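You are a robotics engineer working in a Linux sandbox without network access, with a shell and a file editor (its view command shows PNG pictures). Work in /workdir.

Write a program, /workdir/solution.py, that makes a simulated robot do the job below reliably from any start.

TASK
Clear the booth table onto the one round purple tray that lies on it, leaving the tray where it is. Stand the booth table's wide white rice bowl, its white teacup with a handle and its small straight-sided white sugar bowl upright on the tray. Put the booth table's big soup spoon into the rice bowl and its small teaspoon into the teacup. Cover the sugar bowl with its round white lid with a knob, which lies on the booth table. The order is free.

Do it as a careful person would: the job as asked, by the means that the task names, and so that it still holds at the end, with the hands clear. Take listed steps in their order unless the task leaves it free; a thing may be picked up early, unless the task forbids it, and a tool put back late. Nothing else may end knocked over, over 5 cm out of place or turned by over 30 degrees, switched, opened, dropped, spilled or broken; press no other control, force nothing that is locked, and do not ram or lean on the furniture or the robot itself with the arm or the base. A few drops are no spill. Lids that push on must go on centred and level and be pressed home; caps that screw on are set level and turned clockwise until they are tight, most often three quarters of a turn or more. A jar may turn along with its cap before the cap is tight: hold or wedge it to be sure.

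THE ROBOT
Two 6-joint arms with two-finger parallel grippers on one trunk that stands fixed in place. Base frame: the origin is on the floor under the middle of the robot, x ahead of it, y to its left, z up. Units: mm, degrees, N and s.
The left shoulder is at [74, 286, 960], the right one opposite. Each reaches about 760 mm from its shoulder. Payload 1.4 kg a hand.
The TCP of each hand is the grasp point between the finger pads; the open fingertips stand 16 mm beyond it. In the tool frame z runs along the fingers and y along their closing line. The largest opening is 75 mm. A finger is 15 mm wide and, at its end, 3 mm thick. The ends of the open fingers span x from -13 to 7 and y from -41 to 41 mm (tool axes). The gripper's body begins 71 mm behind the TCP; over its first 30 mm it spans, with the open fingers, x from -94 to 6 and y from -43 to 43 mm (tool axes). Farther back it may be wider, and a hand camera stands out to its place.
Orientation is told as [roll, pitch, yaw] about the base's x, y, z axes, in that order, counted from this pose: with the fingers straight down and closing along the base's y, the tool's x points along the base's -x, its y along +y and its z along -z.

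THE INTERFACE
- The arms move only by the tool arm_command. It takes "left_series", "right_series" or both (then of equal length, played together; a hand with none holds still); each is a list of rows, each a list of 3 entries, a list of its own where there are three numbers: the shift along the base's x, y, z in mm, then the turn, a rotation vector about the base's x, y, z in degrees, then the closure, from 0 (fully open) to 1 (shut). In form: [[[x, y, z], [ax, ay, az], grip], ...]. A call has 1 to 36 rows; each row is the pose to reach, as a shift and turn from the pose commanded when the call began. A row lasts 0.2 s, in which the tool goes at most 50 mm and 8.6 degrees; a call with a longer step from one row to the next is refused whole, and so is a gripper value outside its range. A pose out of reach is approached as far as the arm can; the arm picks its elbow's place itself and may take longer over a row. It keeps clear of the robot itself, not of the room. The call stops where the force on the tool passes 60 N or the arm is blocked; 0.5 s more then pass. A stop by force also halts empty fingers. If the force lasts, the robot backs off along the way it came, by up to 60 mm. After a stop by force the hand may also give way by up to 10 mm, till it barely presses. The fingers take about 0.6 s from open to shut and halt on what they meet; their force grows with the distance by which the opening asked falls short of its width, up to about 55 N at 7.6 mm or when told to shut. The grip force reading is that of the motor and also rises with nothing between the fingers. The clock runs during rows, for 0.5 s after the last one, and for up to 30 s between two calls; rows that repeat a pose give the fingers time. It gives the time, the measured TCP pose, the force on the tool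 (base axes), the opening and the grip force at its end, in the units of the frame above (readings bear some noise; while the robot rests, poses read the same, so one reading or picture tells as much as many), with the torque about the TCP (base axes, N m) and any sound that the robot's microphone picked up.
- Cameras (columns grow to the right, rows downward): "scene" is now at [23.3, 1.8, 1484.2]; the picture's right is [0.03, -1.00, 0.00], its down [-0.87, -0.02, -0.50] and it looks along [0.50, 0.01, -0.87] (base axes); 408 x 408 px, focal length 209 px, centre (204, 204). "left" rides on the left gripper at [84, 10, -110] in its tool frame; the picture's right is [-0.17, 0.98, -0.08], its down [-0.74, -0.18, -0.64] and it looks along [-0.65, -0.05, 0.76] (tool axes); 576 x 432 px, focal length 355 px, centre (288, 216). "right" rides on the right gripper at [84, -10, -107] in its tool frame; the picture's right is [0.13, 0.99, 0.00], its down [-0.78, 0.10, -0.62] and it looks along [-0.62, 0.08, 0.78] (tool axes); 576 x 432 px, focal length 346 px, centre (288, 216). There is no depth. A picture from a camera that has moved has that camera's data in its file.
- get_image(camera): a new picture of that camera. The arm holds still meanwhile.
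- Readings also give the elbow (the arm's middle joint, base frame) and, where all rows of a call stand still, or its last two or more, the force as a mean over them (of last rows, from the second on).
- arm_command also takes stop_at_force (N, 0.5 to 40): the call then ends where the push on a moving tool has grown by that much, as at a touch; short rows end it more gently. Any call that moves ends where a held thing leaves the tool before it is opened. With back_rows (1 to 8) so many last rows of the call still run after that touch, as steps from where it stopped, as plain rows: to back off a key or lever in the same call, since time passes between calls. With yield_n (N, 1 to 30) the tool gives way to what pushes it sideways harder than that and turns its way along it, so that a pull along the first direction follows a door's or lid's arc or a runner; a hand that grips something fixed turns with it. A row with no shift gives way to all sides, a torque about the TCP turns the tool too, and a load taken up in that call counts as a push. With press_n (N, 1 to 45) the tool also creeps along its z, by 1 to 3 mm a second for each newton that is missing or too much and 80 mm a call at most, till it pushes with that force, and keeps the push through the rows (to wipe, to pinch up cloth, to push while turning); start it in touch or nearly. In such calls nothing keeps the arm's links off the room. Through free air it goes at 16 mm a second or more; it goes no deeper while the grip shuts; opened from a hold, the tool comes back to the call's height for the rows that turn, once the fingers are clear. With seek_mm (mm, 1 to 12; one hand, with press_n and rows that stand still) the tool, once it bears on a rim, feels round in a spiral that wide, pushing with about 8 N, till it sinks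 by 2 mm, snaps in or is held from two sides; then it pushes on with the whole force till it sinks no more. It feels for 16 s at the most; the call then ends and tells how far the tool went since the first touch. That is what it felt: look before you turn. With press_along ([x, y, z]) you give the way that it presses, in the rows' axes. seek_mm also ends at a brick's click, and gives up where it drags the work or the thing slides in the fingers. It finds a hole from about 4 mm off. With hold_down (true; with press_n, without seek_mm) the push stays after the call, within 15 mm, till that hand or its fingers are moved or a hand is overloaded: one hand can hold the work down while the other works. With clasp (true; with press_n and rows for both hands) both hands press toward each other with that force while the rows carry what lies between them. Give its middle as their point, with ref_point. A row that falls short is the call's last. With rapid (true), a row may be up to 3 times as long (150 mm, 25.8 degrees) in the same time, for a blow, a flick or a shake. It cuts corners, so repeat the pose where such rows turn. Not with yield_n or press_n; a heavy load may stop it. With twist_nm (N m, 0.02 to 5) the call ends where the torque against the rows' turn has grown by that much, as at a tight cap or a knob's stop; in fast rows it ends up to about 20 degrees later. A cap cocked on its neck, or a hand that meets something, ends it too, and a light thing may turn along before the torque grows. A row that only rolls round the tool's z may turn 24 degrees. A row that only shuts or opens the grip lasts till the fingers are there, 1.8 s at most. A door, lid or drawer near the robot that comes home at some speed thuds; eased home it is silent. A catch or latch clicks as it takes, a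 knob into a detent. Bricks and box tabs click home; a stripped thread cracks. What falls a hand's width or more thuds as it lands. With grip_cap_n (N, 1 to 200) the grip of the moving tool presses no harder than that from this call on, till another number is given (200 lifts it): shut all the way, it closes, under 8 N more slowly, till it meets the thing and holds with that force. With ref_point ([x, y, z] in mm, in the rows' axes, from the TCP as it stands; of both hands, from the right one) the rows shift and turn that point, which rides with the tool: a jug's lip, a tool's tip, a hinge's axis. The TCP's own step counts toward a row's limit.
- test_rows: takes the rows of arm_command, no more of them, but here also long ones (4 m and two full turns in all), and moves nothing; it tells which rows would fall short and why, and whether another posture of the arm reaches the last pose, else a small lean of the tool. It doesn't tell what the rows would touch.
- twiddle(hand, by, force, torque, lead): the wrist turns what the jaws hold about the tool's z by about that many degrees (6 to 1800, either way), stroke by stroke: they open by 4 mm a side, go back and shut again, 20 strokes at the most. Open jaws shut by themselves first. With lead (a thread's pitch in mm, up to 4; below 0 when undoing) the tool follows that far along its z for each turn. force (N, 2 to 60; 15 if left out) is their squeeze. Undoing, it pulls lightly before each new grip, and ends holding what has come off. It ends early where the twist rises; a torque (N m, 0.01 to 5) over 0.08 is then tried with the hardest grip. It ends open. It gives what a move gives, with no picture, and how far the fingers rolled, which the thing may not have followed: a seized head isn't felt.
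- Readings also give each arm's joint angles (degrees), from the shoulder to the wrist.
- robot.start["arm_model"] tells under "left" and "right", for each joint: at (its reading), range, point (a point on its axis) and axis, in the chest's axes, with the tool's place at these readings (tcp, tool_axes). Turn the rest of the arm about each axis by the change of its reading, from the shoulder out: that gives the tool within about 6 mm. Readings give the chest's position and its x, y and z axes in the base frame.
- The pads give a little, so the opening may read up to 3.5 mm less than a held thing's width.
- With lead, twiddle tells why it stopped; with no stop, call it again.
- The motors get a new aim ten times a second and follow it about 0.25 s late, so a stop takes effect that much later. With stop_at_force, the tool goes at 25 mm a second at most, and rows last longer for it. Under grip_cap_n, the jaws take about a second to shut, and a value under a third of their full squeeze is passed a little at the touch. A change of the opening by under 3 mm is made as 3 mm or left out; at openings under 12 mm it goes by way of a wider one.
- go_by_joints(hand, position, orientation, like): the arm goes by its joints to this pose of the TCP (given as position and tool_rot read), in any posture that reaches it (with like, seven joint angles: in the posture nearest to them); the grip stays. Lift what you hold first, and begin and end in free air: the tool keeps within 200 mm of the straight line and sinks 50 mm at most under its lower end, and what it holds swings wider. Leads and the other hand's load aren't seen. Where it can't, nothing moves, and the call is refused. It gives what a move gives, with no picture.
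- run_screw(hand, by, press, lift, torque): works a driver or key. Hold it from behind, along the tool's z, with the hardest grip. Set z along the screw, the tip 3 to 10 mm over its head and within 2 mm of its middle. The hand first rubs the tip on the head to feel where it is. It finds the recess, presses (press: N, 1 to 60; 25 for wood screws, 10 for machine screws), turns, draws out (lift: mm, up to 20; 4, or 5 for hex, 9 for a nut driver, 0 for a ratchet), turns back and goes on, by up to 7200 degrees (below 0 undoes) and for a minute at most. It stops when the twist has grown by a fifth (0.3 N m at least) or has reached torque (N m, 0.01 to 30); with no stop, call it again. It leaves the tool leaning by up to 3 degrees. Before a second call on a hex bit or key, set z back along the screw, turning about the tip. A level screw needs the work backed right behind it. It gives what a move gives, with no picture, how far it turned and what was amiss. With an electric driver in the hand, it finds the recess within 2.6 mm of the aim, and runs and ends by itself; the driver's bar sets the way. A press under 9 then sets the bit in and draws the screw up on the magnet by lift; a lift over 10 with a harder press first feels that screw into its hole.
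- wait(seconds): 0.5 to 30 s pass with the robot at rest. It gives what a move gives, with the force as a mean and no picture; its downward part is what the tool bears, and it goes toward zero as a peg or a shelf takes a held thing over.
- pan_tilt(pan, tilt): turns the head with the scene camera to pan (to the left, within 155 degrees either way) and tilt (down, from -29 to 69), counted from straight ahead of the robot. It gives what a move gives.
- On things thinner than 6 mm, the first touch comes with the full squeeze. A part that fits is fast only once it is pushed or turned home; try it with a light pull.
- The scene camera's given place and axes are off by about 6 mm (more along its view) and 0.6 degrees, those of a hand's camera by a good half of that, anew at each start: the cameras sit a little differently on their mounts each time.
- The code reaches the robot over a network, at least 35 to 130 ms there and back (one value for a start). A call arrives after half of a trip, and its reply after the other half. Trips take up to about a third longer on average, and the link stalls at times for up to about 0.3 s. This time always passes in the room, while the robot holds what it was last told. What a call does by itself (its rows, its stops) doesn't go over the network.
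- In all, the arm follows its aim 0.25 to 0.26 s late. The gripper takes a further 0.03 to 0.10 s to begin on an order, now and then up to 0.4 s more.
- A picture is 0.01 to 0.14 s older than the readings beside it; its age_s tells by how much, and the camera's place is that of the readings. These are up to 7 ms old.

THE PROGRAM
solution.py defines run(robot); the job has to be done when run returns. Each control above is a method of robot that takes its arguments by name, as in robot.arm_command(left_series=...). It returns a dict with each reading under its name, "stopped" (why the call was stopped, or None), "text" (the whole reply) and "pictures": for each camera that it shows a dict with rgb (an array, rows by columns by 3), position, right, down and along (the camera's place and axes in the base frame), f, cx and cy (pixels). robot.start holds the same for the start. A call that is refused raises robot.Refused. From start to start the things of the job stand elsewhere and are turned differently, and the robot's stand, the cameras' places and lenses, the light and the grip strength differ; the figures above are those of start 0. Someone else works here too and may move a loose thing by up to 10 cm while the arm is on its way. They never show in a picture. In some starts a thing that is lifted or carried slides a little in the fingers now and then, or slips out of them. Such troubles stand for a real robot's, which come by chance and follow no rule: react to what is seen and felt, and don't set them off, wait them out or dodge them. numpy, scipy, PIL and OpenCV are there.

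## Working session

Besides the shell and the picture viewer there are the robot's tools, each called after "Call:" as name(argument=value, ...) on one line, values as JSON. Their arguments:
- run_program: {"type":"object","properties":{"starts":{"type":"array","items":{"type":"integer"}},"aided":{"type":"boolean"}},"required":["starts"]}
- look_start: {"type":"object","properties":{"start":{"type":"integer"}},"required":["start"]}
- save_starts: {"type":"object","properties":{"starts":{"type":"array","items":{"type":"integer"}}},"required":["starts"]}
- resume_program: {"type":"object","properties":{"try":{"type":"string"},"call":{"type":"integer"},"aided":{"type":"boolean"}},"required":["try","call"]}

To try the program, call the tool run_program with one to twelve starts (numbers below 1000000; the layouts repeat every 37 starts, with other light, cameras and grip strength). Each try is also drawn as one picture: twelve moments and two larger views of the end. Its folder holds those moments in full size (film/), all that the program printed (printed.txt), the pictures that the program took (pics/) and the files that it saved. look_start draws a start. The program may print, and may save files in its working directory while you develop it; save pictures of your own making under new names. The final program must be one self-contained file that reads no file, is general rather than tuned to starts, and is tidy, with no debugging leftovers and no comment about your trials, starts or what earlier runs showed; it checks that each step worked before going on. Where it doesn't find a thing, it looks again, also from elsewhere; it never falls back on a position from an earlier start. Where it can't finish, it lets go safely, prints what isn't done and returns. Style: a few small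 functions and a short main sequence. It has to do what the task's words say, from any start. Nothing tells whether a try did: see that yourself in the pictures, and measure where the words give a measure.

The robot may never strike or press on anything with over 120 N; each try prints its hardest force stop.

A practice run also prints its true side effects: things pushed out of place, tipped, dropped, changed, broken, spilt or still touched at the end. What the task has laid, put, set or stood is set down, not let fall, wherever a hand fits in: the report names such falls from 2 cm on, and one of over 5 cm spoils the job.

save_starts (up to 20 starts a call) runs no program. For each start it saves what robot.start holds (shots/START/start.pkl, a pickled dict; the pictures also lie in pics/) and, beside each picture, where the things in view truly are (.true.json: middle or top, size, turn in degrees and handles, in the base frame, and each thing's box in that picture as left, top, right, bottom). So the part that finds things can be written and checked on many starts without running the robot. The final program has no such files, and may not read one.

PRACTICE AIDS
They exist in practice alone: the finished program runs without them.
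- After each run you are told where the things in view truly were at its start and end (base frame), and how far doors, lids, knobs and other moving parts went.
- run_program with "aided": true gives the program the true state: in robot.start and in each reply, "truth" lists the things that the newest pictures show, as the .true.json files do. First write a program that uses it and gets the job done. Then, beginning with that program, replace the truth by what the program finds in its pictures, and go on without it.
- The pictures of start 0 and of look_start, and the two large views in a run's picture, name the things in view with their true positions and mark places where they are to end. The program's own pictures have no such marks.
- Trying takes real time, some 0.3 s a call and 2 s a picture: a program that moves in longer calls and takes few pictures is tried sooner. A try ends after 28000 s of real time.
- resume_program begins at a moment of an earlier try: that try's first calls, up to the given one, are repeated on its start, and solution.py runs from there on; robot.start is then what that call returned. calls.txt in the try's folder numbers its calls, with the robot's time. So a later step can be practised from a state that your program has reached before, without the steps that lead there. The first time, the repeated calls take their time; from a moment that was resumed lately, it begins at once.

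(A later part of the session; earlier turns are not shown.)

```bash
cd /workdir && wc -l src/*.py && cat src/a_head.py src/b_plan.py
```

```text
  224 src/a_head.py
  263 src/b_plan.py
  107 src/c_arm.py
  277 src/d_see.py
   59 src/dev.py
  391 src/e_job.py
 1321 total
"""Clears the booth table onto its tray: three dishes, the sugar bowl's lid and two spoons.

Lengths are in mm, angles in degrees; poses are 4x4 matrices in the base frame.
"""
import itertools
from collections import Counter
from contextlib import suppress
from dataclasses import dataclass, field

import cv2
import numpy as np
from scipy import interpolate, ndimage, spatial
from scipy.spatial.transform import Rotation

UP = np.array([0.0, 0.0, 1.0])
SHOULDERS = {"left": np.array([60.0, 300.0, 960.0]), "right": np.array([60.0, -300.0, 960.0])}
SHOULDER_OUT, UPPER_ARM, FOREARM, WRIST, ELBOW_BEND = 20.0, 264.0, 252.2, 74.0, 13.76
WRIST_IN_TOOL = np.array([-44.0, 0.0, -166.3])
JOINT_LOW = np.array([-145.0, -85.0, 27.0, -85.5, -85.0, -115.0])
JOINT_HIGH = np.array([145.0, 115.0, 168.0, 85.5, 85.0, 115.0])
JOINT_LAG = np.array([0.21, 0.85, 0.5, 0.4, 0.33, 0.3])
PLATE_MIDDLE, PLATE_HALF = np.array([40.0, 0.0, 873.0]), np.array([120.0, 415.0, 24.0])
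MAX_OPENING, GRASP_OPENING, SAG = 75.0, 36.0, 1.5


@dataclass(frozen=True)
class Round:
    """A round thing: the radius, height and half thickness of its rim, its widest radius, its top,
    the slant of its wall at the rim, and its profile as (radius, height) from the foot up."""
    rim: float
    height: float
    lip: float
    radius: float
    top: float
    flare: float = 0.0
    profile: tuple = ()


@dataclass(frozen=True)
class Spoon:
    """A spoon lies along its x axis, head ahead; pitch and seat tell how it rests in its dish."""
    length: float
    top: float
    head: tuple
    handle: tuple
    grip_at: float
    pitch: float
    seat: tuple


SHAPES = {
    "tray": Round(200.0, 27.0, 2.0, 202.0, 29.0),
    "rice bowl": Round(60.3, 58.0, 2.0, 62.5, 60.0, 18.0, ((30, 5), (40, 12), (50, 23), (57.6, 37), (60.5, 48), (61.8, 56))),
    "teacup": Round(42.3, 60.2, 1.8, 44.0, 62.0, 5.0, ((25, 6), (31, 14), (37.5, 23), (40.6, 34), (42.1, 47), (43.3, 58))),
    "sugar bowl": Round(36.7, 63.0, 2.2, 44.5, 65.0, -10.0,
                        ((31.5, 4), (36.6, 11), (41.3, 19), (44.7, 29), (43.4, 40), (40.1, 51), (38.8, 58), (38.9, 63))),
    "lid": Round(37.0, 8.7, 2.0, 39.0, 36.0, 0.0, ((33, 1), (33, 5), (38, 7), (39, 8.7), (38, 10.5), (31, 13.1),
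                                                   (20, 16), (8, 17.7), (5.2, 22), (8.3, 26.3), (9.9, 31))),
    "teaspoon": Spoon(140.0, 14.0, (22.0, 14.3), (4.2, 2.0), -30.0, 52.0, (2.0, 33.0)),
    "soup spoon": Spoon(177.0, 18.0, (23.5, 22.5), (5.5, 2.5), -42.0, 35.0, (5.0, 28.0)),
}
DISHES = ("rice bowl", "teacup", "sugar bowl")
SPOONS = ("teaspoon", "soup spoon")
HOMES = {"lid": "sugar bowl", "teaspoon": "teacup", "soup spoon": "rice bowl"}
JOB = DISHES + tuple(HOMES)
TABLE_HEIGHT, TRAY_FLOOR, TRAY_USABLE, TRAY_FLAT = 750.0, 4.0, 126.0, 146.0
LID_SEAT, KNOB_HEIGHT = 58.0, 31.0
LEAST_SCORE = {"tray": 0.25, "lid": 0.5, **dict.fromkeys(DISHES, 0.5), **dict.fromkeys(SPOONS, 0.38)}
LEAST_SPOT, CLOSE_UP = 0.4, 0.65
MAX_TRIES, MAX_STEPS = 6, 16


class Failed(Exception):
    """A step did not work."""


@dataclass
class World:
    """What is known: each thing's pose, the bare places on the table, and the tool poses that led to nothing."""
    poses: dict = field(default_factory=dict)
    bare: np.ndarray = field(default_factory=lambda: np.empty((0, 3)))
    failed: list = field(default_factory=list)

    @property
    def table(self):
        return self.poses["tray"][2, 3] if "tray" in self.poses else TABLE_HEIGHT

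    def is_raised(self, name):
        """Whether a lid or spoon is known to lie on or in a dish."""
        return name in self.poses and self.poses[name][2, 3] > self.table + 35

    def shift(self, by):
        """Each camera and posture sees the whole table a little elsewhere."""
        self.poses = {name: shifted(pose, by) for name, pose in self.poses.items()}
        self.bare = self.bare + by


# ---------------------------------------------------------------- geometry

def frame(xyz=(0.0, 0.0, 0.0), order="Z", *angles):
    """Poses from places and intrinsic Euler angles; the arguments broadcast."""
    xyz = np.asarray(xyz, float)
    *angles, _ = np.broadcast_arrays(*(angles or (0.0,)), xyz[..., 0])
    turn = Rotation.from_euler(order, np.stack(angles, -1).reshape(-1, len(order)), degrees=True)
    out = np.zeros(angles[0].shape + (4, 4))
    out[..., :3, :3] = turn.as_matrix().reshape(angles[0].shape + (3, 3))
    out[..., :3, 3], out[..., 3, 3] = xyz, 1.0
    return out


def tool(xyz, yaw, side, lean):
    """Tool poses: lean points the fingers away from the camera's side, side along their closing line."""
    return frame(xyz, "ZXY", yaw, side, 180.0 - np.asarray(lean))


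def tool_angles(pose):
    yaw, side, pitch = Rotation.from_matrix(pose[:3, :3]).as_euler("ZXY", degrees=True)
    return np.array([yaw, side, wrap(180.0 - pitch)])


def wrap(angle):
    return (angle + 180.0) % 360.0 - 180.0


def heading(vector):
    return np.degrees(np.arctan2(vector[..., 1], vector[..., 0]))


def level_vector(angle):
    angle = np.radians(angle)
    return np.stack([np.cos(angle), np.sin(angle), np.zeros_like(angle)], -1)


def norm(vector):
    return np.linalg.norm(vector, axis=-1)


def unit(vector):
    return vector / (norm(vector)[..., None] + 1e-9)


def place(pose):
    return pose[..., :3, 3]


def apart(a, b):
    """The level distance between two poses."""
    return norm(a[..., :2, 3] - b[..., :2, 3])


def shifted(pose, shift):
    out = np.array(pose)
    out[..., :3, 3] += shift
    return out


def carried(pose, points):
    """Points given in a pose's own axes, in the base frame."""
    return points @ np.swapaxes(pose[..., :3, :3], -1, -2) + pose[..., None, :3, 3]


def top_of(name, pose):
    """The middle of a rim, of the lid's knob or of a spoon."""
    return carried(pose, (8.0 if name in SPOONS else KNOB_HEIGHT if name == "lid" else SHAPES[name].height) * UP[None])[0]


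def turn_between(a, b):
    return Rotation.from_matrix(b[..., :3, :3] @ np.swapaxes(a[..., :3, :3], -1, -2)).as_rotvec(degrees=True)


def stepped(pose, shift, turn):
    out = shifted(pose, shift)
    out[:3, :3] = Rotation.from_rotvec(turn, degrees=True).as_matrix() @ pose[:3, :3]
    return out


def tilt_between(a, b):
    """The turn that brings the z axis of one pose to that of another."""
    axis = np.cross(a[:3, 2], b[:3, 2])
    return unit(axis) * np.degrees(np.arctan2(norm(axis), a[:3, 2] @ b[:3, 2]))


def combinations(*ranges):
    return [grid.ravel().astype(float) for grid in np.meshgrid(*ranges, indexing="ij")]


def grid(middle, reach, step, heights=(0,)):
    x, y, z = combinations(np.arange(-reach, reach + 1, step), np.arange(-reach, reach + 1, step), heights)
    return middle + np.column_stack([x, y, z])[np.hypot(x, y) <= reach]


def joints_of(hand, pose):
    """The joint angles for tool poses; beyond reach the elbow comes out straight."""
    x, y, z = (pose[..., :3, k] for k in range(3))
    wrist = place(pose) + pose[..., :3, :3] @ WRIST_IN_TOOL - SHOULDERS[hand]
    out = level_vector(heading(wrist))
    pitch = np.arctan2((z * out).sum(-1), z[..., 2]) % (2 * np.pi)
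    swing = np.arcsin(np.clip((z * np.cross(UP, out)).sum(-1), -1, 1))
    back = np.cos(pitch)[..., None] * out - np.sin(pitch)[..., None] * UP
    roll = np.arctan2((back * y).sum(-1), (back * x).sum(-1))
    far = norm(wrist[..., :2]) - SHOULDER_OUT - WRIST * np.sin(pitch)
    high = wrist[..., 2] - WRIST * np.cos(pitch)
    bend = np.arccos(np.clip((far ** 2 + high ** 2 - UPPER_ARM ** 2 - FOREARM ** 2) / (2 * UPPER_ARM * FOREARM), -1, 1))
    shoulder = np.arctan2(far, high) - np.arctan2(FOREARM * np.sin(bend), UPPER_ARM + FOREARM * np.cos(bend))
    elbow = bend + np.radians(ELBOW_BEND)
    return np.degrees(np.stack([np.radians(heading(wrist)), shoulder, elbow, pitch - shoulder - elbow, swing, roll], -1))


def pose_of(hand, joints):
    """The tool poses for joint angles."""
    base, shoulder, elbow, wrist, swing, roll = np.moveaxis(joints, -1, 0)
    return (frame(SHOULDERS[hand], "Z", base) @ frame((SHOULDER_OUT, 0, 0), "Y", shoulder)
            @ frame(UPPER_ARM * UP, "Y", elbow - ELBOW_BEND) @ frame(FOREARM * UP, "Y", wrist + ELBOW_BEND)
            @ frame(WRIST * UP, "XZ", -swing, -roll) @ frame(-WRIST_IN_TOOL))


def within_reach(hand, path):
    """The same poses, drawn toward the shoulder or tipped where a joint would pass its limit."""
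    pulls = np.arange(0, 160, 4.0)
    inward = level_vector(heading(SHOULDERS[hand] - place(path)))
    joints = joints_of(hand, np.array([shifted(path, pull * inward) for pull in pulls]))
    allowed = np.clip(joints, JOINT_LOW, JOINT_HIGH)
    best = (norm(joints - allowed) + pulls[:, None] / 10).argmin(0)
    return pose_of(hand, allowed[best, range(len(path))])

# ---------------------------------------------------------------- planning

def hand_balls(opening):
    """Balls (x, y, z, radius in tool axes) that cover the hand; the first four are the fingers' ends."""
    fingers = [(-3, 2, 8, 8), (-6, 4, -8, 11), (-4, 9, -32, 14), (-24, 7, -32, 13), (-4, 13, -56, 17), (-40, 10, -56, 16)]
    balls = [(x, side * (opening / 2 + y), z, r) for x, y, z, r in fingers for side in (-1, 1)]
    balls += [(x, y, -82, 20) for x in (-76, -12) for y in (-28, 0, 28)]
    return np.array(balls + [(-44, 0, -125, 38), (-44, 0, -175, 42), (20, 0, -120, 12), (55, 0, -118, 14), (90, 0, -116, 24)], float)


def thing_balls(name):
    """Balls (x, y, z, radius in its own axes) that cover a thing."""
    shape = SHAPES[name]
    if name in SPOONS:
        return np.array([(x * shape.length, 0, 9, 8) for x in np.linspace(-0.46, 0.4, 7)])
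    ring = (shape.radius - 12) * level_vector(np.arange(0, 360, 30.0)) + (shape.top - 12) * UP
    foot = 18 * level_vector(np.arange(0, 360, 90.0)) + 12 * UP
    handle = [(57, 0, 45), (50, 0, 30)] if name == "teacup" else np.empty((0, 3))
    if name == "lid":
        ring[:, 2] = 12
    return np.pad(np.vstack([ring, foot, handle]), ((0, 0), (0, 1)), constant_values=12)


def gap_to(name, pose, points):
    """The distances of points from a thing."""
    local, shape = (points - place(pose)) @ pose[:3, :3], SHAPES[name]
    if name in SPOONS:
        local[..., 0] -= np.clip(local[..., 0], -shape.length / 2, shape.length / 2)
        return norm(local - 6 * UP) - 12
    out, over = norm(local[..., :2]) - shape.radius, local[..., 2] - shape.top
    if name == "tray":
        out = np.abs(out + 7) - 7
    gap = np.hypot(np.maximum(out, 0), np.maximum(over, 0)) + np.minimum(np.maximum(out, over), 0)
    return np.minimum(gap, norm(local - (52, 0, 41)) - 18) if name == "teacup" else gap


def plate_gap(points):
    return norm(np.maximum(np.abs(points - PLATE_MIDDLE) - PLATE_HALF, 0))


def clearance(world, pose, balls, skip=(), table=True):
    """The least gap between balls that ride on each pose and the things, the table and the robot's plate."""
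    points = carried(pose, balls[:, :3])
    gap = plate_gap(points) - 5
    if table:
        gap = np.minimum(gap, points[..., 2] - world.table + 8)
    for name, where in world.poses.items():
        if name not in skip:
            gap = np.minimum(gap, gap_to(name, where, points))
    return (gap - balls[:, 3]).min(-1)


def crowding(gap, least=6.0, ample=24.0):
    return np.where(gap < least, np.inf, 2.0 * (np.maximum(ample - gap, 0) / (ample - least)) ** 2)


def strain(hand, pose):
    """How near to the joints' limits tool poses are; infinite beyond them."""
    joints = joints_of(hand, pose)
    room = np.minimum(joints - JOINT_LOW, JOINT_HIGH - joints)
    return np.where(room.min(-1) < 0, np.inf, (np.maximum(1 - room / (10, 10, 25, 8, 20, 10), 0) ** 2).sum(-1))


def doubt(world, poses):
    """A cost for tool poses like those that have led to nothing."""
    return sum(1.5 * np.exp(-((poses - pose)[..., :3, :3] ** 2).sum((-1, -2)) / 0.4 - (apart(poses, pose) / 70) ** 2)
               for pose in world.failed)


def hand_cost(world, hand, name, poses):
    """The cost of tool poses in which a hand takes or leaves the named thing."""
    cost = strain(hand, poses) + 0.3 * strain(hand, shifted(poses, 30 * UP)) + doubt(world, poses)
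    fit = np.isfinite(cost)
    balls = hand_balls(GRASP_OPENING)
    cost[fit] += crowding(np.min([clearance(world, poses[fit], balls[4:], (name,)),
                                  clearance(world, poses[fit], balls[:4], (name, HOMES.get(name)), table=False),
                                  clearance(World(), shifted(poses[fit], 30 * UP), balls, table=False) - 4], 0))
    return cost


def holds_of(name):
    """The ways to hold a thing, as tool poses in its own axes, and their costs."""
    shape = SHAPES[name]
    if name in SPOONS:
        along, yaw, lean = combinations((-15, 0, 22, 44), (0, 180), (-50, -40, -28, -14, 0, 10, 20, 30, 38))
        holds = tool((shape.grip_at + along)[:, None] * (1, 0, 0) + 7 * UP, yaw, 0, lean) @ frame((3, 0, -10))
        return holds, (lean / 35) ** 2 + (along / 20) ** 2
    if name == "lid":
        yaw, lean = combinations(range(0, 360, 15), range(-30, 56, 5))
        return tool(KNOB_HEIGHT * UP, yaw, 0, lean) @ frame((3, 0, -5)), ((lean - 10) / 30) ** 2
    around, flip, lean = combinations(range(0, 360, 15), (-1, 1), (-25, -12, 0, 10, 20, 28, 35, 42, 48))
    point = (shape.rim - 6 * np.tan(np.radians(shape.flare))) * level_vector(around) + (shape.top - 6) * UP
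    by_handle = (name == "teacup") & (np.abs(wrap(around)) < 60)
    return tool(point, around + 90 * flip, flip * shape.flare, lean) @ frame((4, 0, 0)), np.where(by_handle, np.inf, (lean / 40) ** 2)


def grasps_of(name):
    """For each hold (columns) the tool poses that lead to it, and their costs: a spoon turns in line as the fingers shut."""
    holds, costs = holds_of(name)
    skew, roll = combinations(*(((0, -20, 20, -35, 35), (0, -15, 15, -28, 28)) if name in SPOONS else ((0,), (0,))))
    pinch = carried(holds, np.array([(-3, 0, 10)]))[:, 0]
    grasps = frame(pinch, "ZX", skew[:, None], roll[:, None]) @ frame(-pinch) @ holds
    return grasps, costs / 2 + ((skew / 15) ** 2 + (roll / 10) ** 2)[:, None]


def load_cost(world, name, poses):
    """The cost of leaving a thing in these poses, by how close it comes to others."""
    gap = clearance(world, poses, thing_balls(name), (name, HOMES.get(name)), table=False)
    return 0.3 * crowding(gap, 3.0, 15.0)


def seats_in(name, dish):
    """The poses in which a lid or spoon may be left on or in the dish with this pose, and their costs."""
    if name == "lid":
        yaw = np.arange(0, 360, 15.0)
        return frame(place(dish) + LID_SEAT * UP, "Z", yaw), np.zeros(len(yaw))
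    shape = SHAPES[name]
    yaw, steeper, roll = combinations(range(0, 360, 15), (0, 8), range(-60, 61, 15))
    head = place(dish) + shape.seat[0] * level_vector(yaw) + shape.seat[1] * UP
    poses = frame(head, "ZYX", yaw, shape.pitch + steeper, roll) @ frame((shape.head[0] - shape.length / 2, 0, -6))
    return poses, (roll / 35) ** 2 + steeper / 8


def standing(points, step=15):
    """Upright poses at these points, turned every way."""
    return frame(np.reshape(points, (-1, 1, 3)), "Z", np.arange(0, 360.0, step)).reshape(-1, 4, 4)


def pair_costs(world, hand, name, poses):
    """The costs of each hold (columns) on the thing in each of these poses (rows)."""
    holds, cost = holds_of(name)
    return hand_cost(world, hand, name, poses[:, None] @ holds) + cost / 2


@dataclass
class Move:
    """One hand takes a thing with a grasp, carries it with a hold and leaves it in the goal pose."""
    cost: float
    name: str
    hand: str
    grasp: np.ndarray
    hold: np.ndarray
    goal: np.ndarray
    final: bool


RELAY_COST = 3.0


def plan_move(world, name, goals, goal_costs):
    """The best move to one of the goals, or else to a bare place from which a hand can take it there."""
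    holds, (ways, way_costs), moves, grasps, take, leave = holds_of(name)[0], grasps_of(name), [], {}, {}, {}
    goal_costs = (goal_costs + load_cost(world, name, goals))[:, None]
    too_low = np.where((name in SPOONS) & (carried(holds, np.array([(-3, 0, 10)]))[:, 0, 0] > -25), np.inf, 0)
    for hand in SHOULDERS:
        costs = hand_cost(world, hand, name, world.poses[name] @ ways) + way_costs
        grasps[hand], take[hand] = ways[costs.argmin(0), range(len(holds))], costs.min(0)
        leave[hand] = pair_costs(world, hand, name, goals) + goal_costs + too_low
        total = take[hand] + leave[hand]
        goal, k = np.unravel_index(total.argmin(), total.shape)
        moves.append(Move(total.min(), name, hand, grasps[hand][k], holds[k], goals[goal], True))
    if min(move.cost for move in moves) > RELAY_COST + min(cost.min() for cost in leave.values()) and len(world.bare):
        stops = standing(world.bare, 30 if name in SPOONS else 90)
        there = {hand: pair_costs(world, hand, name, stops) for hand in SHOULDERS}
        onward = np.min([(there[hand] + leave[hand].min(0)).min(1) for hand in SHOULDERS], 0)
        onward = 1.2 * onward + crowding(clearance(world, stops, thing_balls(name), (name,), table=False), 20.0, 60.0)
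        for hand in SHOULDERS:
            total = take[hand] + 0.3 * there[hand] + (onward + apart(stops, world.poses[name]) / 500)[:, None]
            stop, k = np.unravel_index(total.argmin(), total.shape)
            moves.append(Move(total.min() + RELAY_COST, name, hand, grasps[hand][k], holds[k], stops[stop], False))
    return min(moves, key=lambda move: move.cost)


def slot_costs(world, dish, slots):
    """How hard it is to stand a dish at each slot and to bring its lid or spoon there."""
    bare, total = World({"tray": world.poses["tray"]}), 0.0
    extra = next(name for name, home in HOMES.items() if home == dish)
    seats, seat_costs = seats_in(extra, np.eye(4))
    every = len(seats) if extra == "lid" else 2
    for name, goals, costs in ((dish, np.eye(4)[None], np.zeros(1)), (extra, seats[::every], seat_costs[::every])):
        poses, options = (frame(slots)[:, None] @ goals).reshape(-1, 4, 4), []
        for hand in SHOULDERS:
            take = pair_costs(bare, hand, name, world.poses[name][None])[0] if name in world.poses else np.zeros(1)
            take = np.minimum(take if name in SPOONS else take.min(), RELAY_COST)
            leave = (pair_costs(bare, hand, name, poses) + take).min(1)
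            options.append((leave.reshape(len(slots), -1) + costs).min(1))
        total = total + np.min(options, 0) * (2.0 if name == "lid" else 1.0)
    return total


def tray_slots(world):
    """The places on the half of the tray that faces the robot."""
    middle = place(world.poses["tray"])
    angle, out = combinations(np.arange(-110, 111, 10), (TRAY_USABLE, 100, 70, 35))
    return middle + out[:, None] * level_vector(heading(-middle) + angle) + TRAY_FLOOR * UP


def share_tray(world, dishes):
    """A place for every known dish: a slot for the named ones, clear of the others and easy to reach."""
    slots = tray_slots(world)
    options = {dish: slots if dish in dishes else place(world.poses[dish])[None] for dish in DISHES if dish in world.poses}
    index = dict(zip(options, np.ix_(*(range(len(places)) for places in options.values()))))
    total = sum(slot_costs(world, dish, slots)[index[dish]] for dish in dishes)
    for a, b in itertools.combinations(options, 2):
        if a in dishes or b in dishes:
            gap = norm(options[a][index[a]] - options[b][index[b]]) - SHAPES[a].radius - SHAPES[b].radius
            total = total + crowding(gap, 14.0, 45.0)
    if not np.isfinite(total.min()):
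        raise Failed("there is no room within reach on the tray")
    return {dish: options[dish][k] for dish, k in zip(options, np.unravel_index(total.argmin(), total.shape))}


def plan_dish(world, dishes):
    """The next move of a dish toward the tray; the one that will stand between the others goes first."""
    slots = share_tray(world, dishes)
    middle = np.mean(list(slots.values()), 0)
    moves = [plan_move(world, dish, standing(slots[dish]), 0.0) for dish in dishes]
    return min(moves, key=lambda move: move.cost + norm(slots[move.name] - middle) / 20)


def arc(hand, start, end, height):
    """Poses from start to end that swing round the shoulder at this height at least, without tipping the hand."""
    def terms(pose):
        offset = place(pose) - SHOULDERS[hand]
        yaw, side, lean = tool_angles(pose)
        return np.array([heading(offset), norm(offset[:2]), pose[2, 3], wrap(yaw - heading(offset)), side, lean])

    corners = np.array([terms(start), terms(start), terms(end), terms(end)])
    corners[1:3, 2] = np.maximum(corners[1:3, 2], height)
    way = np.vstack([np.linspace(corners[k], corners[k + 1], count) for k, count in enumerate((8, 48, 8))])
    points = SHOULDERS[hand] * (1, 1, 0) + way[:, 1:2] * level_vector(way[:, 0]) + way[:, 2:3] * UP
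    return within_reach(hand, tool(points, way[:, 0] + way[:, 3], way[:, 4], way[:, 5]))


def plan_path(world, hand, start, end, balls, skip=()):
    """The lowest arc on which the hand and its load keep clear of everything."""
    best, best_gap = None, -np.inf
    for height in np.arange(min(start[2, 3], end[2, 3]), 1101.0, 10.0):
        path = arc(hand, start, end, height)
        gaps = clearance(world, path, balls, skip)
        ends = min(gaps[:8].min() - min(gaps[0], 20), gaps[-8:].min() - min(gaps[-1], 20)) + 28
        gap = min(gaps[8:-8].min(), ends)
        if gap > best_gap + 1:
            best, best_gap = path, gap
        if gap > 22:
            break
    if best_gap < 3:
        raise Failed("no clear way for the %s hand" % hand)
    return best


def plan_look(world, hand, sight, balls, point, like=None):
    """The cost and pose in which a hand's camera sees a point well; sight is its line of view in tool axes."""
    yaw, side, lean = combinations(range(0, 360, 15), range(-40, 41, 10), range(-30, 41, 10))
    poses = tool(point, yaw, side, lean) @ frame(-sight[1])
    line = carried(poses, np.linspace(*sight, 12))
    cost = (0.3 * strain(hand, poses) + doubt(world, poses) + 3 * (1 + unit(line[:, -1] - line[:, 0])[:, 2])
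            + crowding(clearance(world, poses, balls), 15.0, 40.0)
            + crowding(plate_gap(line).min(1), 10.0, 60.0))
    if like is not None:
        cost += (norm(turn_between(like, poses)) / 60) ** 2
    return cost.min(), poses[cost.argmin()]
```

```bash
cd /workdir && cat src/d_see.py
```

```text
# ---------------------------------------------------------------- seeing

def box_corners(low, high):
    return np.array(list(itertools.product(*zip(low, high))), float)


def hand_hulls(pose, opening):
    """The corners of convex bodies that cover the gripper's body and its fingers."""
    finger = np.vstack([box_corners((-12, -1, 16), (6, 5, 17)), box_corners((-60, -1, -72), (6, 34, -52))])
    hulls = [box_corners((-94, -opening / 2 - 36, -105), (6, opening / 2 + 30, -62))]
    return [carried(pose, hull) for hull in hulls + [(finger + (0, opening / 2, 0)) * (1, side, 1) for side in (-1, 1)]]


def lid_hull():
    ring = level_vector(np.arange(0, 360, 20.0))
    return np.vstack([34 * ring, 40 * ring + 6 * UP, 40 * ring + 11 * UP, 11 * ring + 36 * UP])


class View:
    """A picture, its camera, and the part of it that the robot does not hide."""

    def __init__(self, picture, hulls=()):
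        self.axes = np.transpose([picture["right"], picture["down"], picture["along"]])
        self.eye, self.f = np.array(picture["position"]), picture["f"]
        self.centre = np.array([picture["cx"], picture["cy"]]) - 0.5
        self.rgb = np.asarray(picture["rgb"], np.float32) + 4
        self.light = np.log(self.rgb.mean(2))
        self.shown = np.ones(self.light.shape, np.float32)
        for hull in [box_corners(PLATE_MIDDLE - PLATE_HALF, PLATE_MIDDLE + PLATE_HALF), *hulls]:
            self.hide(hull)

    def hide(self, hull):
        points = np.linspace(hull[:, None], hull[None], 30).reshape(-1, 3)
        points = points[(points - self.eye) @ self.axes[:, 2] > 10]
        if len(points):
            cv2.fillConvexPoly(self.shown, cv2.convexHull(np.int32(self.pixels(points))), 0)

    def pixels(self, points):
        local = ((points - self.eye).reshape(-1, 3) @ self.axes).reshape(points.shape)
        return local[..., :2] * (self.f / np.maximum(local[..., 2:], 1)) + self.centre

    def scale(self, point):
        """The size of a pixel at this point."""
        return max((point - self.eye) @ self.axes[:, 2], 90) / self.f

    def sample(self, image, points):
        pixels = np.float32(self.pixels(points)).reshape(1, -1, 2)
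        parts = [cv2.remap(image, pixels[:, k:k + 30000], None, cv2.INTER_LINEAR) for k in range(0, pixels.shape[1], 30000)]
        return np.hstack(parts).reshape(points.shape[:-1] + image.shape[2:])

    def marks(self, scale, level=0.25):
        """How much each pixel stands out from its surroundings, from 0 to 1."""
        ground = np.log(cv2.medianBlur(np.uint8(self.rgb - 4), 2 * int(20 / scale + 4) + 1) + 4.0)
        square = ((np.log(self.rgb) - ground) ** 2).mean(2)
        return np.float32(square / (square + level ** 2))

    def showing(self, name, scale):
        """An image in which the named thing is bright."""
        if name in SPOONS:
            return 0.2 * ndimage.grey_closing(self.marks(scale, 0.35), 2 * int(1.2 / scale) + 1)
        return np.log(self.rgb) @ (0.7, -1.0, 0.3) if name == "tray" else self.light

    def edges(self, showing, blur, sharp=False):
        """The edges of the picture's brightness, and those of an image that shows a thing bright."""
        plain = self.edges_of(self.light, blur, sharp)
        return plain, plain if showing is self.light else self.edges_of(showing, blur, sharp)

    def edges_of(self, light, blur, sharp):
        """For each pixel, the way its edge runs in space with the bright side to the left, and whether it is shown.
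        Strong edges count little more than weak ones; if sharp, they count fully only along their crest."""
        down, right = (ndimage.gaussian_filter(light, blur, order) for order in ((1, 0), (0, 1)))
        v, u = (np.indices(light.shape) - self.centre[::-1, None, None]) / self.f
        way = np.cross(np.dstack([u, v, np.ones_like(u)]), np.dstack([right, down, -right * u - down * v])) @ self.axes.T
        slope = np.hypot(right, down) * blur * 2.5
        crest = ndimage.maximum_filter(slope, 2 * int(1.7 * blur) + 1) if sharp else slope
        way *= (self.shown * slope / (crest + (0.2 if sharp else 0.07)) / (norm(way) + 1e-9))[..., None]
        return np.float32(np.dstack([way, self.shown]))


def curve(points, swell, bright, both_sides=False):
    """Rows (point, tangent, swell, bright) of an outline that has the thing to its left and lies swell outside the points."""
    tangents = np.gradient(points, axis=0, edge_order=2)
    rows = np.column_stack(np.broadcast_arrays(*points.T, *tangents.T, swell, bright, both_sides))
    return np.vstack([rows, rows * (1, 1, 1, -1, -1, -1, 1, 1, 1)]) if both_sides else rows


def handle_line(name, count):
    """Points along a spoon's arched handle, from its end to its neck."""
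    shape, part = SHAPES[name], np.linspace(0, 1, count)
    end, neck = shape.handle[0] - shape.length / 2, shape.length / 2 - 2 * shape.head[0] - 4
    return np.column_stack([end + part * (neck - end), 0 * part, 3 + (shape.top - 5) * np.sin(2.3 * part)])


def outline_of(name, detail=1):
    """The edges by which a thing is known, in its own axes."""
    shape, ring = SHAPES[name], level_vector(np.arange(0, 360, 15 / detail))
    if name in SPOONS:
        handle = handle_line(name, 12 * detail)
        width = np.interp(np.linspace(0, 1, len(handle)), (0.2, 1), shape.handle)
        head = (ring * (*shape.head, 0) + (shape.length / 2 - shape.head[0], 0, 0.55 * shape.top))[::2]
        tip = shape.handle[0] * level_vector(np.linspace(140, 220, 1 + 2 * detail)) + handle[0]
        return np.vstack([part for bright in (0, 1)
                          for part in (curve(handle, width, bright, True), curve(head, 0.5, bright), curve(tip, 0.5, bright))])
    rim = curve(shape.rim * ring + shape.height * UP, shape.lip, 1, name in DISHES)
    return np.vstack([rim, curve(5.5 * ring[::3] + KNOB_HEIGHT * UP, 4.5, 0)]) if name == "lid" else rim


def flanks(profile, eye, count):
    """The outline rows where rays from the eye graze a round body with this profile."""
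    out, up = interpolate.pchip_interpolate(range(len(profile)), profile, np.linspace(0, len(profile) - 1, count)).T
    slant = -np.gradient(out) / np.gradient(up)
    cosine = (out + slant * (up - eye[2])) / norm(eye[:2])
    out, up, slant, cosine = np.tile(np.array([out, up, slant, cosine])[:, np.abs(cosine) < 1], 2)[..., None]
    ways = level_vector(heading(eye) + np.degrees(np.arccos(cosine[:, 0])) * np.repeat((-1, 1), len(out) // 2))
    points = out * ways + up * UP
    return np.pad(np.hstack([points, np.cross(ways + slant * UP, points - eye)]), ((0, 0), (0, 3)))


def outline_in(view, name, pose, detail, blur):
    """A thing's outline as a view shows it in about this pose: with its flanks, less what it hides itself,
    and with the two sides of thin parts moved apart by the blur."""
    outline, profile = outline_of(name, detail), np.array(getattr(SHAPES[name], "profile", ()))
    outline[:, 6] = np.where(outline[:, 8], (outline[:, 6] ** 4 + blur ** 4) ** 0.25, outline[:, 6])
    eye = carried(np.linalg.inv(pose), view.eye[None])[0]
    if not len(profile) or norm(eye) > 380:
        return outline
    outline = np.vstack([outline, flanks(profile, eye, 2 * len(profile) * detail)])
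    rays = unit(outline[:, :3] - eye)
    before = outline[:, :3] - np.arange(4, 90, 4)[:, None, None] * rays
    inside = np.interp(before[..., 2] + outline[:, 6], profile[:, 1], profile[:, 0], 0, 0) > norm(before[..., :2]) + 1
    on_wall = outline[:, 8] * unit(np.cross(rays, outline[:, 3:6]))[:, 2] < -0.35
    return outline[~inside.any(0) & ~on_wall]


def evidence(view, edges, outline, poses, shifts=np.zeros(3)):
    """How well the edges bear out an outline at each of the poses, from 0 to 1; what is hidden counts little."""
    total = shown = 0.0
    for bright in np.unique(outline[:, 7]):
        rows = outline[outline[:, 7] == bright]
        points, tangents = carried(poses, rows[:, :3]), rows[:, 3:6] @ np.swapaxes(poses[..., :3, :3], -1, -2)
        rays = unit(points - view.eye)
        outward = unit(np.cross(rays, tangents))
        found = view.sample(edges[int(bright)], points + rows[:, 6:7] * outward + shifts)
        along = np.einsum("...k,...k", found[..., :3], np.cross(outward, rays))
        if not bright:
            along = 2 * np.abs(along) - 1.15 * np.sqrt(np.einsum("...k,...k", found[..., :3], found[..., :3]))
        total, shown = total + along.sum(-1), shown + found[..., 3].sum(-1)
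    return total / (0.7 * shown + 0.3 * len(outline))


def peaks(points, scores, spacing, count):
    """The indices of the best points that keep this spacing."""
    found, left = [], np.argsort(-scores)
    while len(left) and len(found) < count:
        found.append(left[0])
        left = left[norm(points[left] - points[left[0]]) > spacing]
    return found


def search(view, name, poses, shifts, step, count):
    """The likeliest poses of a thing among these poses under these shifts, which lie step apart."""
    usual = shifted(poses[len(poses) // 2], shifts.mean(0))
    scale = view.scale(place(usual))
    blur = max(0.55 * step / scale, 0.7)
    edges, outline = view.edges(view.showing(name, scale), blur), outline_in(view, name, usual, 1, np.hypot(blur, 0.6) * scale)
    parts = np.array_split(shifts[:, None, None], 1 + len(shifts) * len(poses) // 2000)
    scores = np.vstack([evidence(view, edges, outline, poses, part) for part in parts])
    return [shifted(poses[scores[k].argmax()], shifts[k]) for k in peaks(shifts, scores.max(1), 4 * step, count)]


def fit(view, name, pose, spread, pivot=None):
    """The score and the pose near this one that suits the picture best; spread is how far it may be off in each of six ways."""
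    scale, random = view.scale(place(pose)), np.random.default_rng(0)
    mean, cover, light, found = np.zeros(6), np.eye(6), view.showing(name, scale), pose
    pivot = outline_of(name)[:, :3].mean(0) if pivot is None else pivot
    blurs = np.array([min(0.6 * spread[0], 2.0), min(0.4 * spread[0], 1.0), 1.0])
    for blur, sharp in zip(np.clip(blurs / scale, 0.7, (9, 9, 1.2)), (spread[0] > 2, True, True)):
        edges, outline = view.edges(light, blur, sharp), outline_in(view, name, found, 3, np.hypot(blur, 0.6) * scale)
        cover = 2 * cover
        for _ in range(6):
            draws = np.clip(np.vstack([mean, random.multivariate_normal(mean, cover, 200)]), -3.5, 3.5)
            steps = draws * spread
            poses = pose @ frame(pivot + steps[:, :3], "XYZ", *steps[:, 3:].T) @ frame(-pivot)
            order = np.argsort(draws ** 2 @ (0.001, 0.001, 0.003, 0.003, 0.003, 0.001) - evidence(view, edges, outline, poses))
            best, found = draws[order[:25]], poses[order[0]]
            mean, cover = best.mean(0), (best - mean).T @ (best - mean) / len(best)
    return evidence(view, view.edges(light, blur), outline, found), found


def find(view, name, near, reach, turn=180):
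    """The score and pose of a thing in a hand's picture, within this reach and turn of a pose."""
    if name in SPOONS:
        turns, heights, spread = np.arange(-turn, turn, 5), (0,), (5, 2, 4, 0, 1.5, 2)
        groups = [near @ frame((0, 0, 0), "Z", part) for part in (turns[abs(turns) < 90], turns[abs(turns) >= 90]) if len(part)]
    else:
        groups, heights, spread = [near[None]], (-14, -5, 4, 13, 22), (4, 4, 6, 4, 4, 0)
    step = 6 if name == "tray" else 3
    guesses = [guess for poses in groups for guess in search(view, name, poses, grid(0, reach, step, heights), step, 3)]
    return best_of(fit(view, name, guess, spread) for guess in guesses)


def find_tipped(view, name, near, pivot, reach):
    """The score and pose of a round thing that may have tipped about a point in its own axes and slid a little."""
    tipped = near @ frame(pivot, "XY", *combinations(range(-24, 25, 4), range(-24, 25, 4))) @ frame(-pivot)
    guesses = [near, *search(view, name, tipped, grid(0, reach, 3, (-6, -3, 0, 3, 6)), 3, 1)]
    steady, moved = (fit(view, name, guess, (2, 2, 2, 4, 4, 0), pivot) for guess in guesses)
    return polished(view, name, moved[1] if moved[0] > steady[0] + 0.08 else steady[1])


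def find_inside(view, name, dish):
    """The score and pose of a spoon that leans in the dish with this pose."""
    shape = SHAPES[name]
    yaw, pitch = combinations(range(0, 360, 4), shape.pitch + np.array([-14, -6, 2]))
    poses = frame(place(dish) + (shape.seat[1] - 10) * UP, "ZY", yaw, pitch) @ frame((shape.head[0] - shape.length / 2, 0, -6))
    return best_of(fit(view, name, guess, (4, 3, 3, 8, 3, 2)) for guess in search(view, name, poses, grid(0, 24, 3), 3, 2))


def polished(view, name, pose):
    """The best of several close fits along the line of view, the way in which a picture tells least."""
    toward = unit(view.eye - top_of(name, pose))
    return best_of(fit(view, name, shifted(pose, nearer * toward), (1, 1, 1, 2, 2, 0)) for nearer in (-3, 0, 2, 5))


def best_of(found):
    return max(found, key=lambda pair: pair[0])


def find_tray(view):
    """The score and pose of the purple tray within the robot's reach, in the head's picture."""
    guesses = search(view, "tray", frame([(300, 0, TABLE_HEIGHT)]), grid(0, 900, 15, (-40, 0, 40)), 15, 3)
    return best_of(fit(view, "tray", guess, (8, 8, 30, 0, 0, 0)) for guess in guesses)


def turn_by_handle(view, cup):
    """The score of the teacup's handle, and the cup's pose with its x axis along the handle."""
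    outline = curve(np.linspace((48, 0, 52), (64, 0, 48), 8), 4.0, 1, True)
    poses = cup @ frame((0, 0, 0), "Z", np.arange(0, 360, 1.5))
    scores = evidence(view, view.edges(view.light, 1.2), outline, poses)
    return scores.max(), poses[scores.argmax()]


def spoon_marks(view, marks, name, poses):
    """How much the picture shows a thin mark with a head on plain ground at each of the poses."""
    shape, ring, margin = SHAPES[name], level_vector(np.arange(0, 360, 60.0)), 8 + 2.5 * view.scale(place(poses).mean(0))
    head = np.array([shape.length / 2 - shape.head[0], 0, 0.6 * shape.top])
    handle = handle_line(name, 10)
    body = carried(poses, np.vstack([handle, head + 0.6 * ring * (*shape.head, 0)]))
    ground = carried(poses, np.vstack([handle[:8:2] + (0, margin, 0), handle[:8:2] - (0, margin, 0), handle[0] - (margin + 5, 0, 0),
                                       head + np.delete(ring, 3, 0) * (shape.head[0] + margin, shape.head[1] + margin, 0)]))
    light, shown = view.sample(view.light, ground), view.sample(view.shown, ground) + 1e-3
    usual = np.average(light, 1, shown)
    uneven = np.average(view.sample(marks, ground) + 2 * np.abs(light - usual[:, None]), 1, shown)
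    return view.sample(marks, body).mean(1) / (0.7 * view.sample(view.shown, body).mean(1) + 0.3) - uneven


def round_spots(view, world, name, points, count):
    """The likeliest scores and poses of a dish or the lid in the head's picture."""
    points = points[clearance(world, frame(points), np.array([(0, 0, 20, 20)]), (name,), table=False) > 0]
    if name == "lid":
        light = view.sample(ndimage.uniform_filter(view.light, 7), points + 15 * UP)
        points = points[light >= np.percentile(light, 75)]
    guesses = search(view, name, frame([points.mean(0)]), points - points.mean(0), 5, count)
    return sorted((fit(view, name, guess, (3, 3, 0, 0, 0, 0)) for guess in guesses), key=lambda pair: -pair[0])


def spoon_spots(view, world, name, points, count):
    """The likeliest scores and poses of a spoon in the head's picture."""
    marks = view.marks(view.scale(points.mean(0))) * view.shown
    poses = standing(points[view.sample(ndimage.maximum_filter(marks, 3), points + 8 * UP) > 0.4], 9)
    poses = poses[clearance(world, poses, thing_balls(name)[::2], (name,), table=False) > -4]
    scores = spoon_marks(view, marks, name, poses) if len(poses) else np.empty(0)
    return [(scores[k], poses[k]) for k in peaks(place(poses), scores, 90, count)]


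def likely_spots(view, world, name, points, count):
    return (spoon_spots if name in SPOONS else round_spots)(view, world, name, points, count)
```

```bash
cd /workdir && cat src/c_arm.py src/dev.py; cat build.sh tr.sh ed.py
```

```text
# ---------------------------------------------------------------- moving

class Arm:
    """One arm, with the pose that it is told to take (aim) and the one that it reads (pose)."""

    def __init__(self, robot, hand):
        self.robot, self.hand, self.opening = robot, hand, MAX_OPENING
        self.read(robot.start)
        self.aim = self.bound_for = self.pose
        self.move = None
        camera = robot.start["pictures"][hand]
        beside_fingers = unit(np.array(camera["along"]) - 0.23 * np.array(camera["down"]))
        self.sight = carried(np.linalg.inv(self.pose), camera["position"] + np.outer((0, 290), beside_fingers))

    def read(self, reply):
        self.pose = frame(reply[self.hand + "_position"], "xyz", *reply[self.hand + "_tool_rot"]) @ tool((0, 0, 0), 0, 0, 0)
        self.width, self.elbow = reply[self.hand + "_grip_width"], np.array(reply[self.hand + "_elbow"])

    def holds(self):
        return self.opening == 0 and self.width > 0.8

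    def balls(self):
        """Balls in tool axes that cover the hand and what it holds."""
        balls = hand_balls(max(self.width, self.opening))
        if not self.holds():
            return balls
        load = thing_balls(self.move.name)
        return np.vstack([balls, np.column_stack([carried(np.linalg.inv(self.move.hold), load[:, :3]), load[:, 3]])])

    def view(self):
        return View(self.robot.get_image(camera=self.hand)["pictures"][self.hand], hand_hulls(self.pose, self.width))

    def hulls(self):
        """The corners of convex bodies that cover the arm."""
        joints = [SHOULDERS[self.hand], self.elbow, carried(self.pose, 1.4 * WRIST_IN_TOOL[None])[0], place(self.pose)]
        boxes = [box_corners(joint - 40, joint + 40) for joint in joints]
        return [np.vstack(pair) for pair in zip(boxes, boxes[1:])]

    def send(self, poses):
        """One call with a row for each pose; a stop ends the step."""
        rows = [[(place(pose) - place(self.aim)).tolist(), turn_between(self.aim, pose).tolist(),
                 1 - self.opening / MAX_OPENING] for pose in poses]
        try:
            reply = self.robot.arm_command(**{self.hand + "_series": rows})
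        except self.robot.Refused as refusal:
            raise Failed("the %s arm refused: %s" % (self.hand, refusal)) from None
        self.read(reply)
        self.aim = poses[-1]
        if reply["stopped"] or "out of reach" in reply["text"] or norm(place(self.aim) - place(self.pose)) > 45:
            self.aim = self.pose
            raise Failed("the %s arm stopped: %s" % (self.hand, reply["stopped"] or "it fell short"))

    def follow(self, path, pace):
        """Moves the aim along the poses, gently at both ends."""
        path = np.concatenate([self.aim[None], path])
        shifts, turns = np.diff(place(path), axis=0), turn_between(path[:-1], path[1:])
        length = np.r_[0, np.cumsum(np.maximum(norm(shifts) / 46, norm(turns) / 8.2) / pace + 1e-9)]
        count = int(np.ceil(length[-1])) + 2
        speed = np.minimum(np.minimum(np.arange(count), np.arange(count)[::-1]) + 1, 3)
        marks = np.interp(np.cumsum(speed) / speed.sum() * length[-1], length, np.arange(len(path)))
        legs = np.minimum(marks.astype(int), len(shifts) - 1)
        poses = [stepped(path[k], part * shifts[k], part * turns[k]) for k, part in zip(legs, marks - legs)]
        for first in range(0, count, 36):
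            self.send(poses[first:first + 36])

    def ease(self, target, pace=0.2):
        """Goes straight to a pose close by, with each joint's aim ahead by as much as friction holds it back."""
        now, aim, goal = joints_of(self.hand, np.array([self.pose, self.aim, *within_reach(self.hand, target[None])]))
        moves = np.minimum(np.abs(goal - now) / 0.15, 1)
        lead = moves * np.sign(goal - now) * JOINT_LAG + (1 - moves) * np.clip(aim - now, -JOINT_LAG, JOINT_LAG)
        self.follow(shifted(pose_of(self.hand, goal + lead), SAG * UP)[None], pace)

    def settle(self, target):
        """Eases to a pose till the hand is right over or under it."""
        for _ in range(4):
            self.ease(target)
            if apart(self.pose, target) < 1.2:
                break

    def travel(self, world, target):
        """Goes clear of everything to a pose, more slowly with a load, and sees that the load is still there."""
        self.bound_for, load = target, (self.move.name,) if self.opening == 0 else ()
        if self.holds() or not load:
            self.follow(plan_path(world, self.hand, self.aim, target, self.balls(), load), 0.6 if load else 1.0)
        if load and not self.holds():
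            raise Failed("the %s has left the fingers" % load)

    def grip(self, opening):
        self.opening = min(opening, MAX_OPENING)
        self.send([self.aim] * 3)

    def let_go(self, away):
        self.grip(self.width + 16)
        self.ease(shifted(self.pose, away))

    def touch_down(self, target, beyond, step=4.0):
        """Sinks to the target and at most so far beyond it; tells whether the hand came to bear on something."""
        least = np.inf
        for height in np.arange(4 * step, -beyond - 1, -step):
            self.ease(shifted(target, height * UP))
            behind = self.pose[2, 3] - target[2, 3] - height
            least = min(least, behind, 2.0)
            if behind > least + 5.0:
                return True
        return False


# ---------------------------------------------------------------- dev helpers
import pickle, os, time, traceback
np.set_printoptions(precision=1, suppress=True, linewidth=200)
NAMES={'used rice bowl':'rice bowl','used teacup':'teacup','sugar bowl':'sugar bowl','sugar bowl lid':'lid','used soup spoon':'soup spoon','teaspoon':'teaspoon','tray':'tray','serving tray':'tray'}
class Spy:
    def __init__(s,robot):
        s.r=robot; s.start=robot.start; s.Refused=robot.Refused; s.T={}; s.log=[]; s.eases=[]; s.last=robot.start; s.tag=''; s.n=0; s.trace=open('trace.txt','w'); s.note(robot.start); s.t0=time.time()
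    def note(s,d):
        for t in d.get('truth',[]) or []:
            if t['name'] in NAMES: s.T[NAMES[t['name']]]=t
    def __getattr__(s,k):
        def f(**kw):
            d=getattr(s.r,k)(**kw); s.note(d); s.n+=1
            if k=='get_image':
                c=kw['camera']; p=dict(d['pictures'][c]); p.pop('rgb')
                s.log.append({**{a:b for a,b in s.last.items() if a not in('pictures','text')},'pictures':{c:p},'cam':c,'tag':s.tag,'T':dict(s.T),'n':s.n,'found':[]})
                print(s.n,'image',c,s.tag,file=s.trace)
            elif 'left_position' in d:
                s.last=d
                for h in ('left','right'):
                    if h+'_series' in kw:
                        extra=[l for l in d['text'].split('\n') if not l.startswith(('left_','right_','time','chest','head','left joints','right joints'))]
                        print(s.n,d['time'],h[0],len(kw[h+'_series']),np.array(kw[h+'_series'][-1][0]),d[h+'_position'],d[h+'_tool_rot'],'F',d[h+'_wrist_force'],'w',d[h+'_grip_width'],d[h+'_grip_force'],extra or '',file=s.trace)
                        if extra: print('  !!',s.n,str(extra)[:200])
            s.trace.flush()
            return d
        return f
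    def show(s,n):
        t=s.T.get(n); return t and (t.get('centre'),t['yaw'],t.get('tilt'),t.get('foot_top_z'))
    def save(s): pickle.dump(s.log,open('log.pkl','wb')); pickle.dump(s.eases,open('eases.pkl','wb'))
def say(*a):
    print('#',SPY.n,*a,file=SPY.trace)
    if a[0] not in('MOVE','   lid at'): print(SPY.n,*a)
def note(what,name,score,pose,view=None):
    if pose is None: return print('#  ',what,name,'none',file=SPY.trace)
    print('#  ',SPY.n,what,name,'%.2f'%score,carried(pose,SHAPES[name].top/2*UP[None])[0],'yaw %.0f'%heading(pose[:3,0]),'tilt',tilt_between(np.eye(4),pose)[:2],SPY.show(name) or '',file=SPY.trace)
    if view is not None or what=='survey':
        SPY.log[-1]['found'].append((name,pose.copy(),score,what)); SPY.log[-1]['tag']+='%s %s %.2f '%(what,name,score)
def true_pose(name,t,z):
    c=np.array(t.get('centre',t.get('top'))); c[2]=t['foot_top_z'][0] if 'foot_top_z' in t else z
    if name=='teacup': c-=13*level_vector(t['yaw'])
    return frame(c,'Z',t['yaw'])
def lid_at(arm,target):
    if SPY.T:
        R=frame((0,0,0),'Z',tool_angles(target)[0])[:3,:3]
        say('   lid at',(place(arm.pose)-place(target))@R,'true',(np.subtract(SPY.show('lid')[0],SPY.show('sugar bowl')[0])-44*UP)@R,SPY.show('lid')[2],SPY.show('sugar bowl'))
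_ease=Arm.ease
def ease(s,target,pace=0.2):
    p,a=s.pose,s.aim; _ease(s,target,pace)
    if 'SPY' in globals(): SPY.eases.append((SPY.n,s.hand,s.move.name if s.holds() else '',p,a,target,s.aim,s.pose))
Arm.ease=ease
_run=globals().get('run')
def run(robot):
    global SPY
    SPY=Spy(robot)
    try: globals().get('main',_run)(SPY)
    finally: SPY.save(); print('real %.0fs'%(time.time()-SPY.t0))
cat src/{a_head,b_plan,d_see,c_arm,e_job,dev}.py $1 > solution.py && python3 -c "import runpy; runpy.run_path('solution.py')"
# tr.sh run from to [all]
awk -v a=$2 -v b=$3 -v all=$4 '{n=($1=="#")?$2:$1} n+0>=a && n+0<=b && ($1=="#" || (all && $2!="image"))' runs/$1/trace.txt | cut -c1-190
def sub(f,*pairs):
    f='src/'+f+'.py'; s=open(f).read()
    for a,b in zip(pairs[::2],pairs[1::2]):
        assert s.count(a)==1,(f,a,s.count(a))
        s=s.replace(a,b)
    open(f,'w').write(s)
def swap(f,start,end,text):
    f='src/'+f+'.py'; s=open(f).read(); i=s.index(start); j=s.index(end,i) if end else len(s)
    open(f,'w').write(s[:i]+text+s[j:])
```

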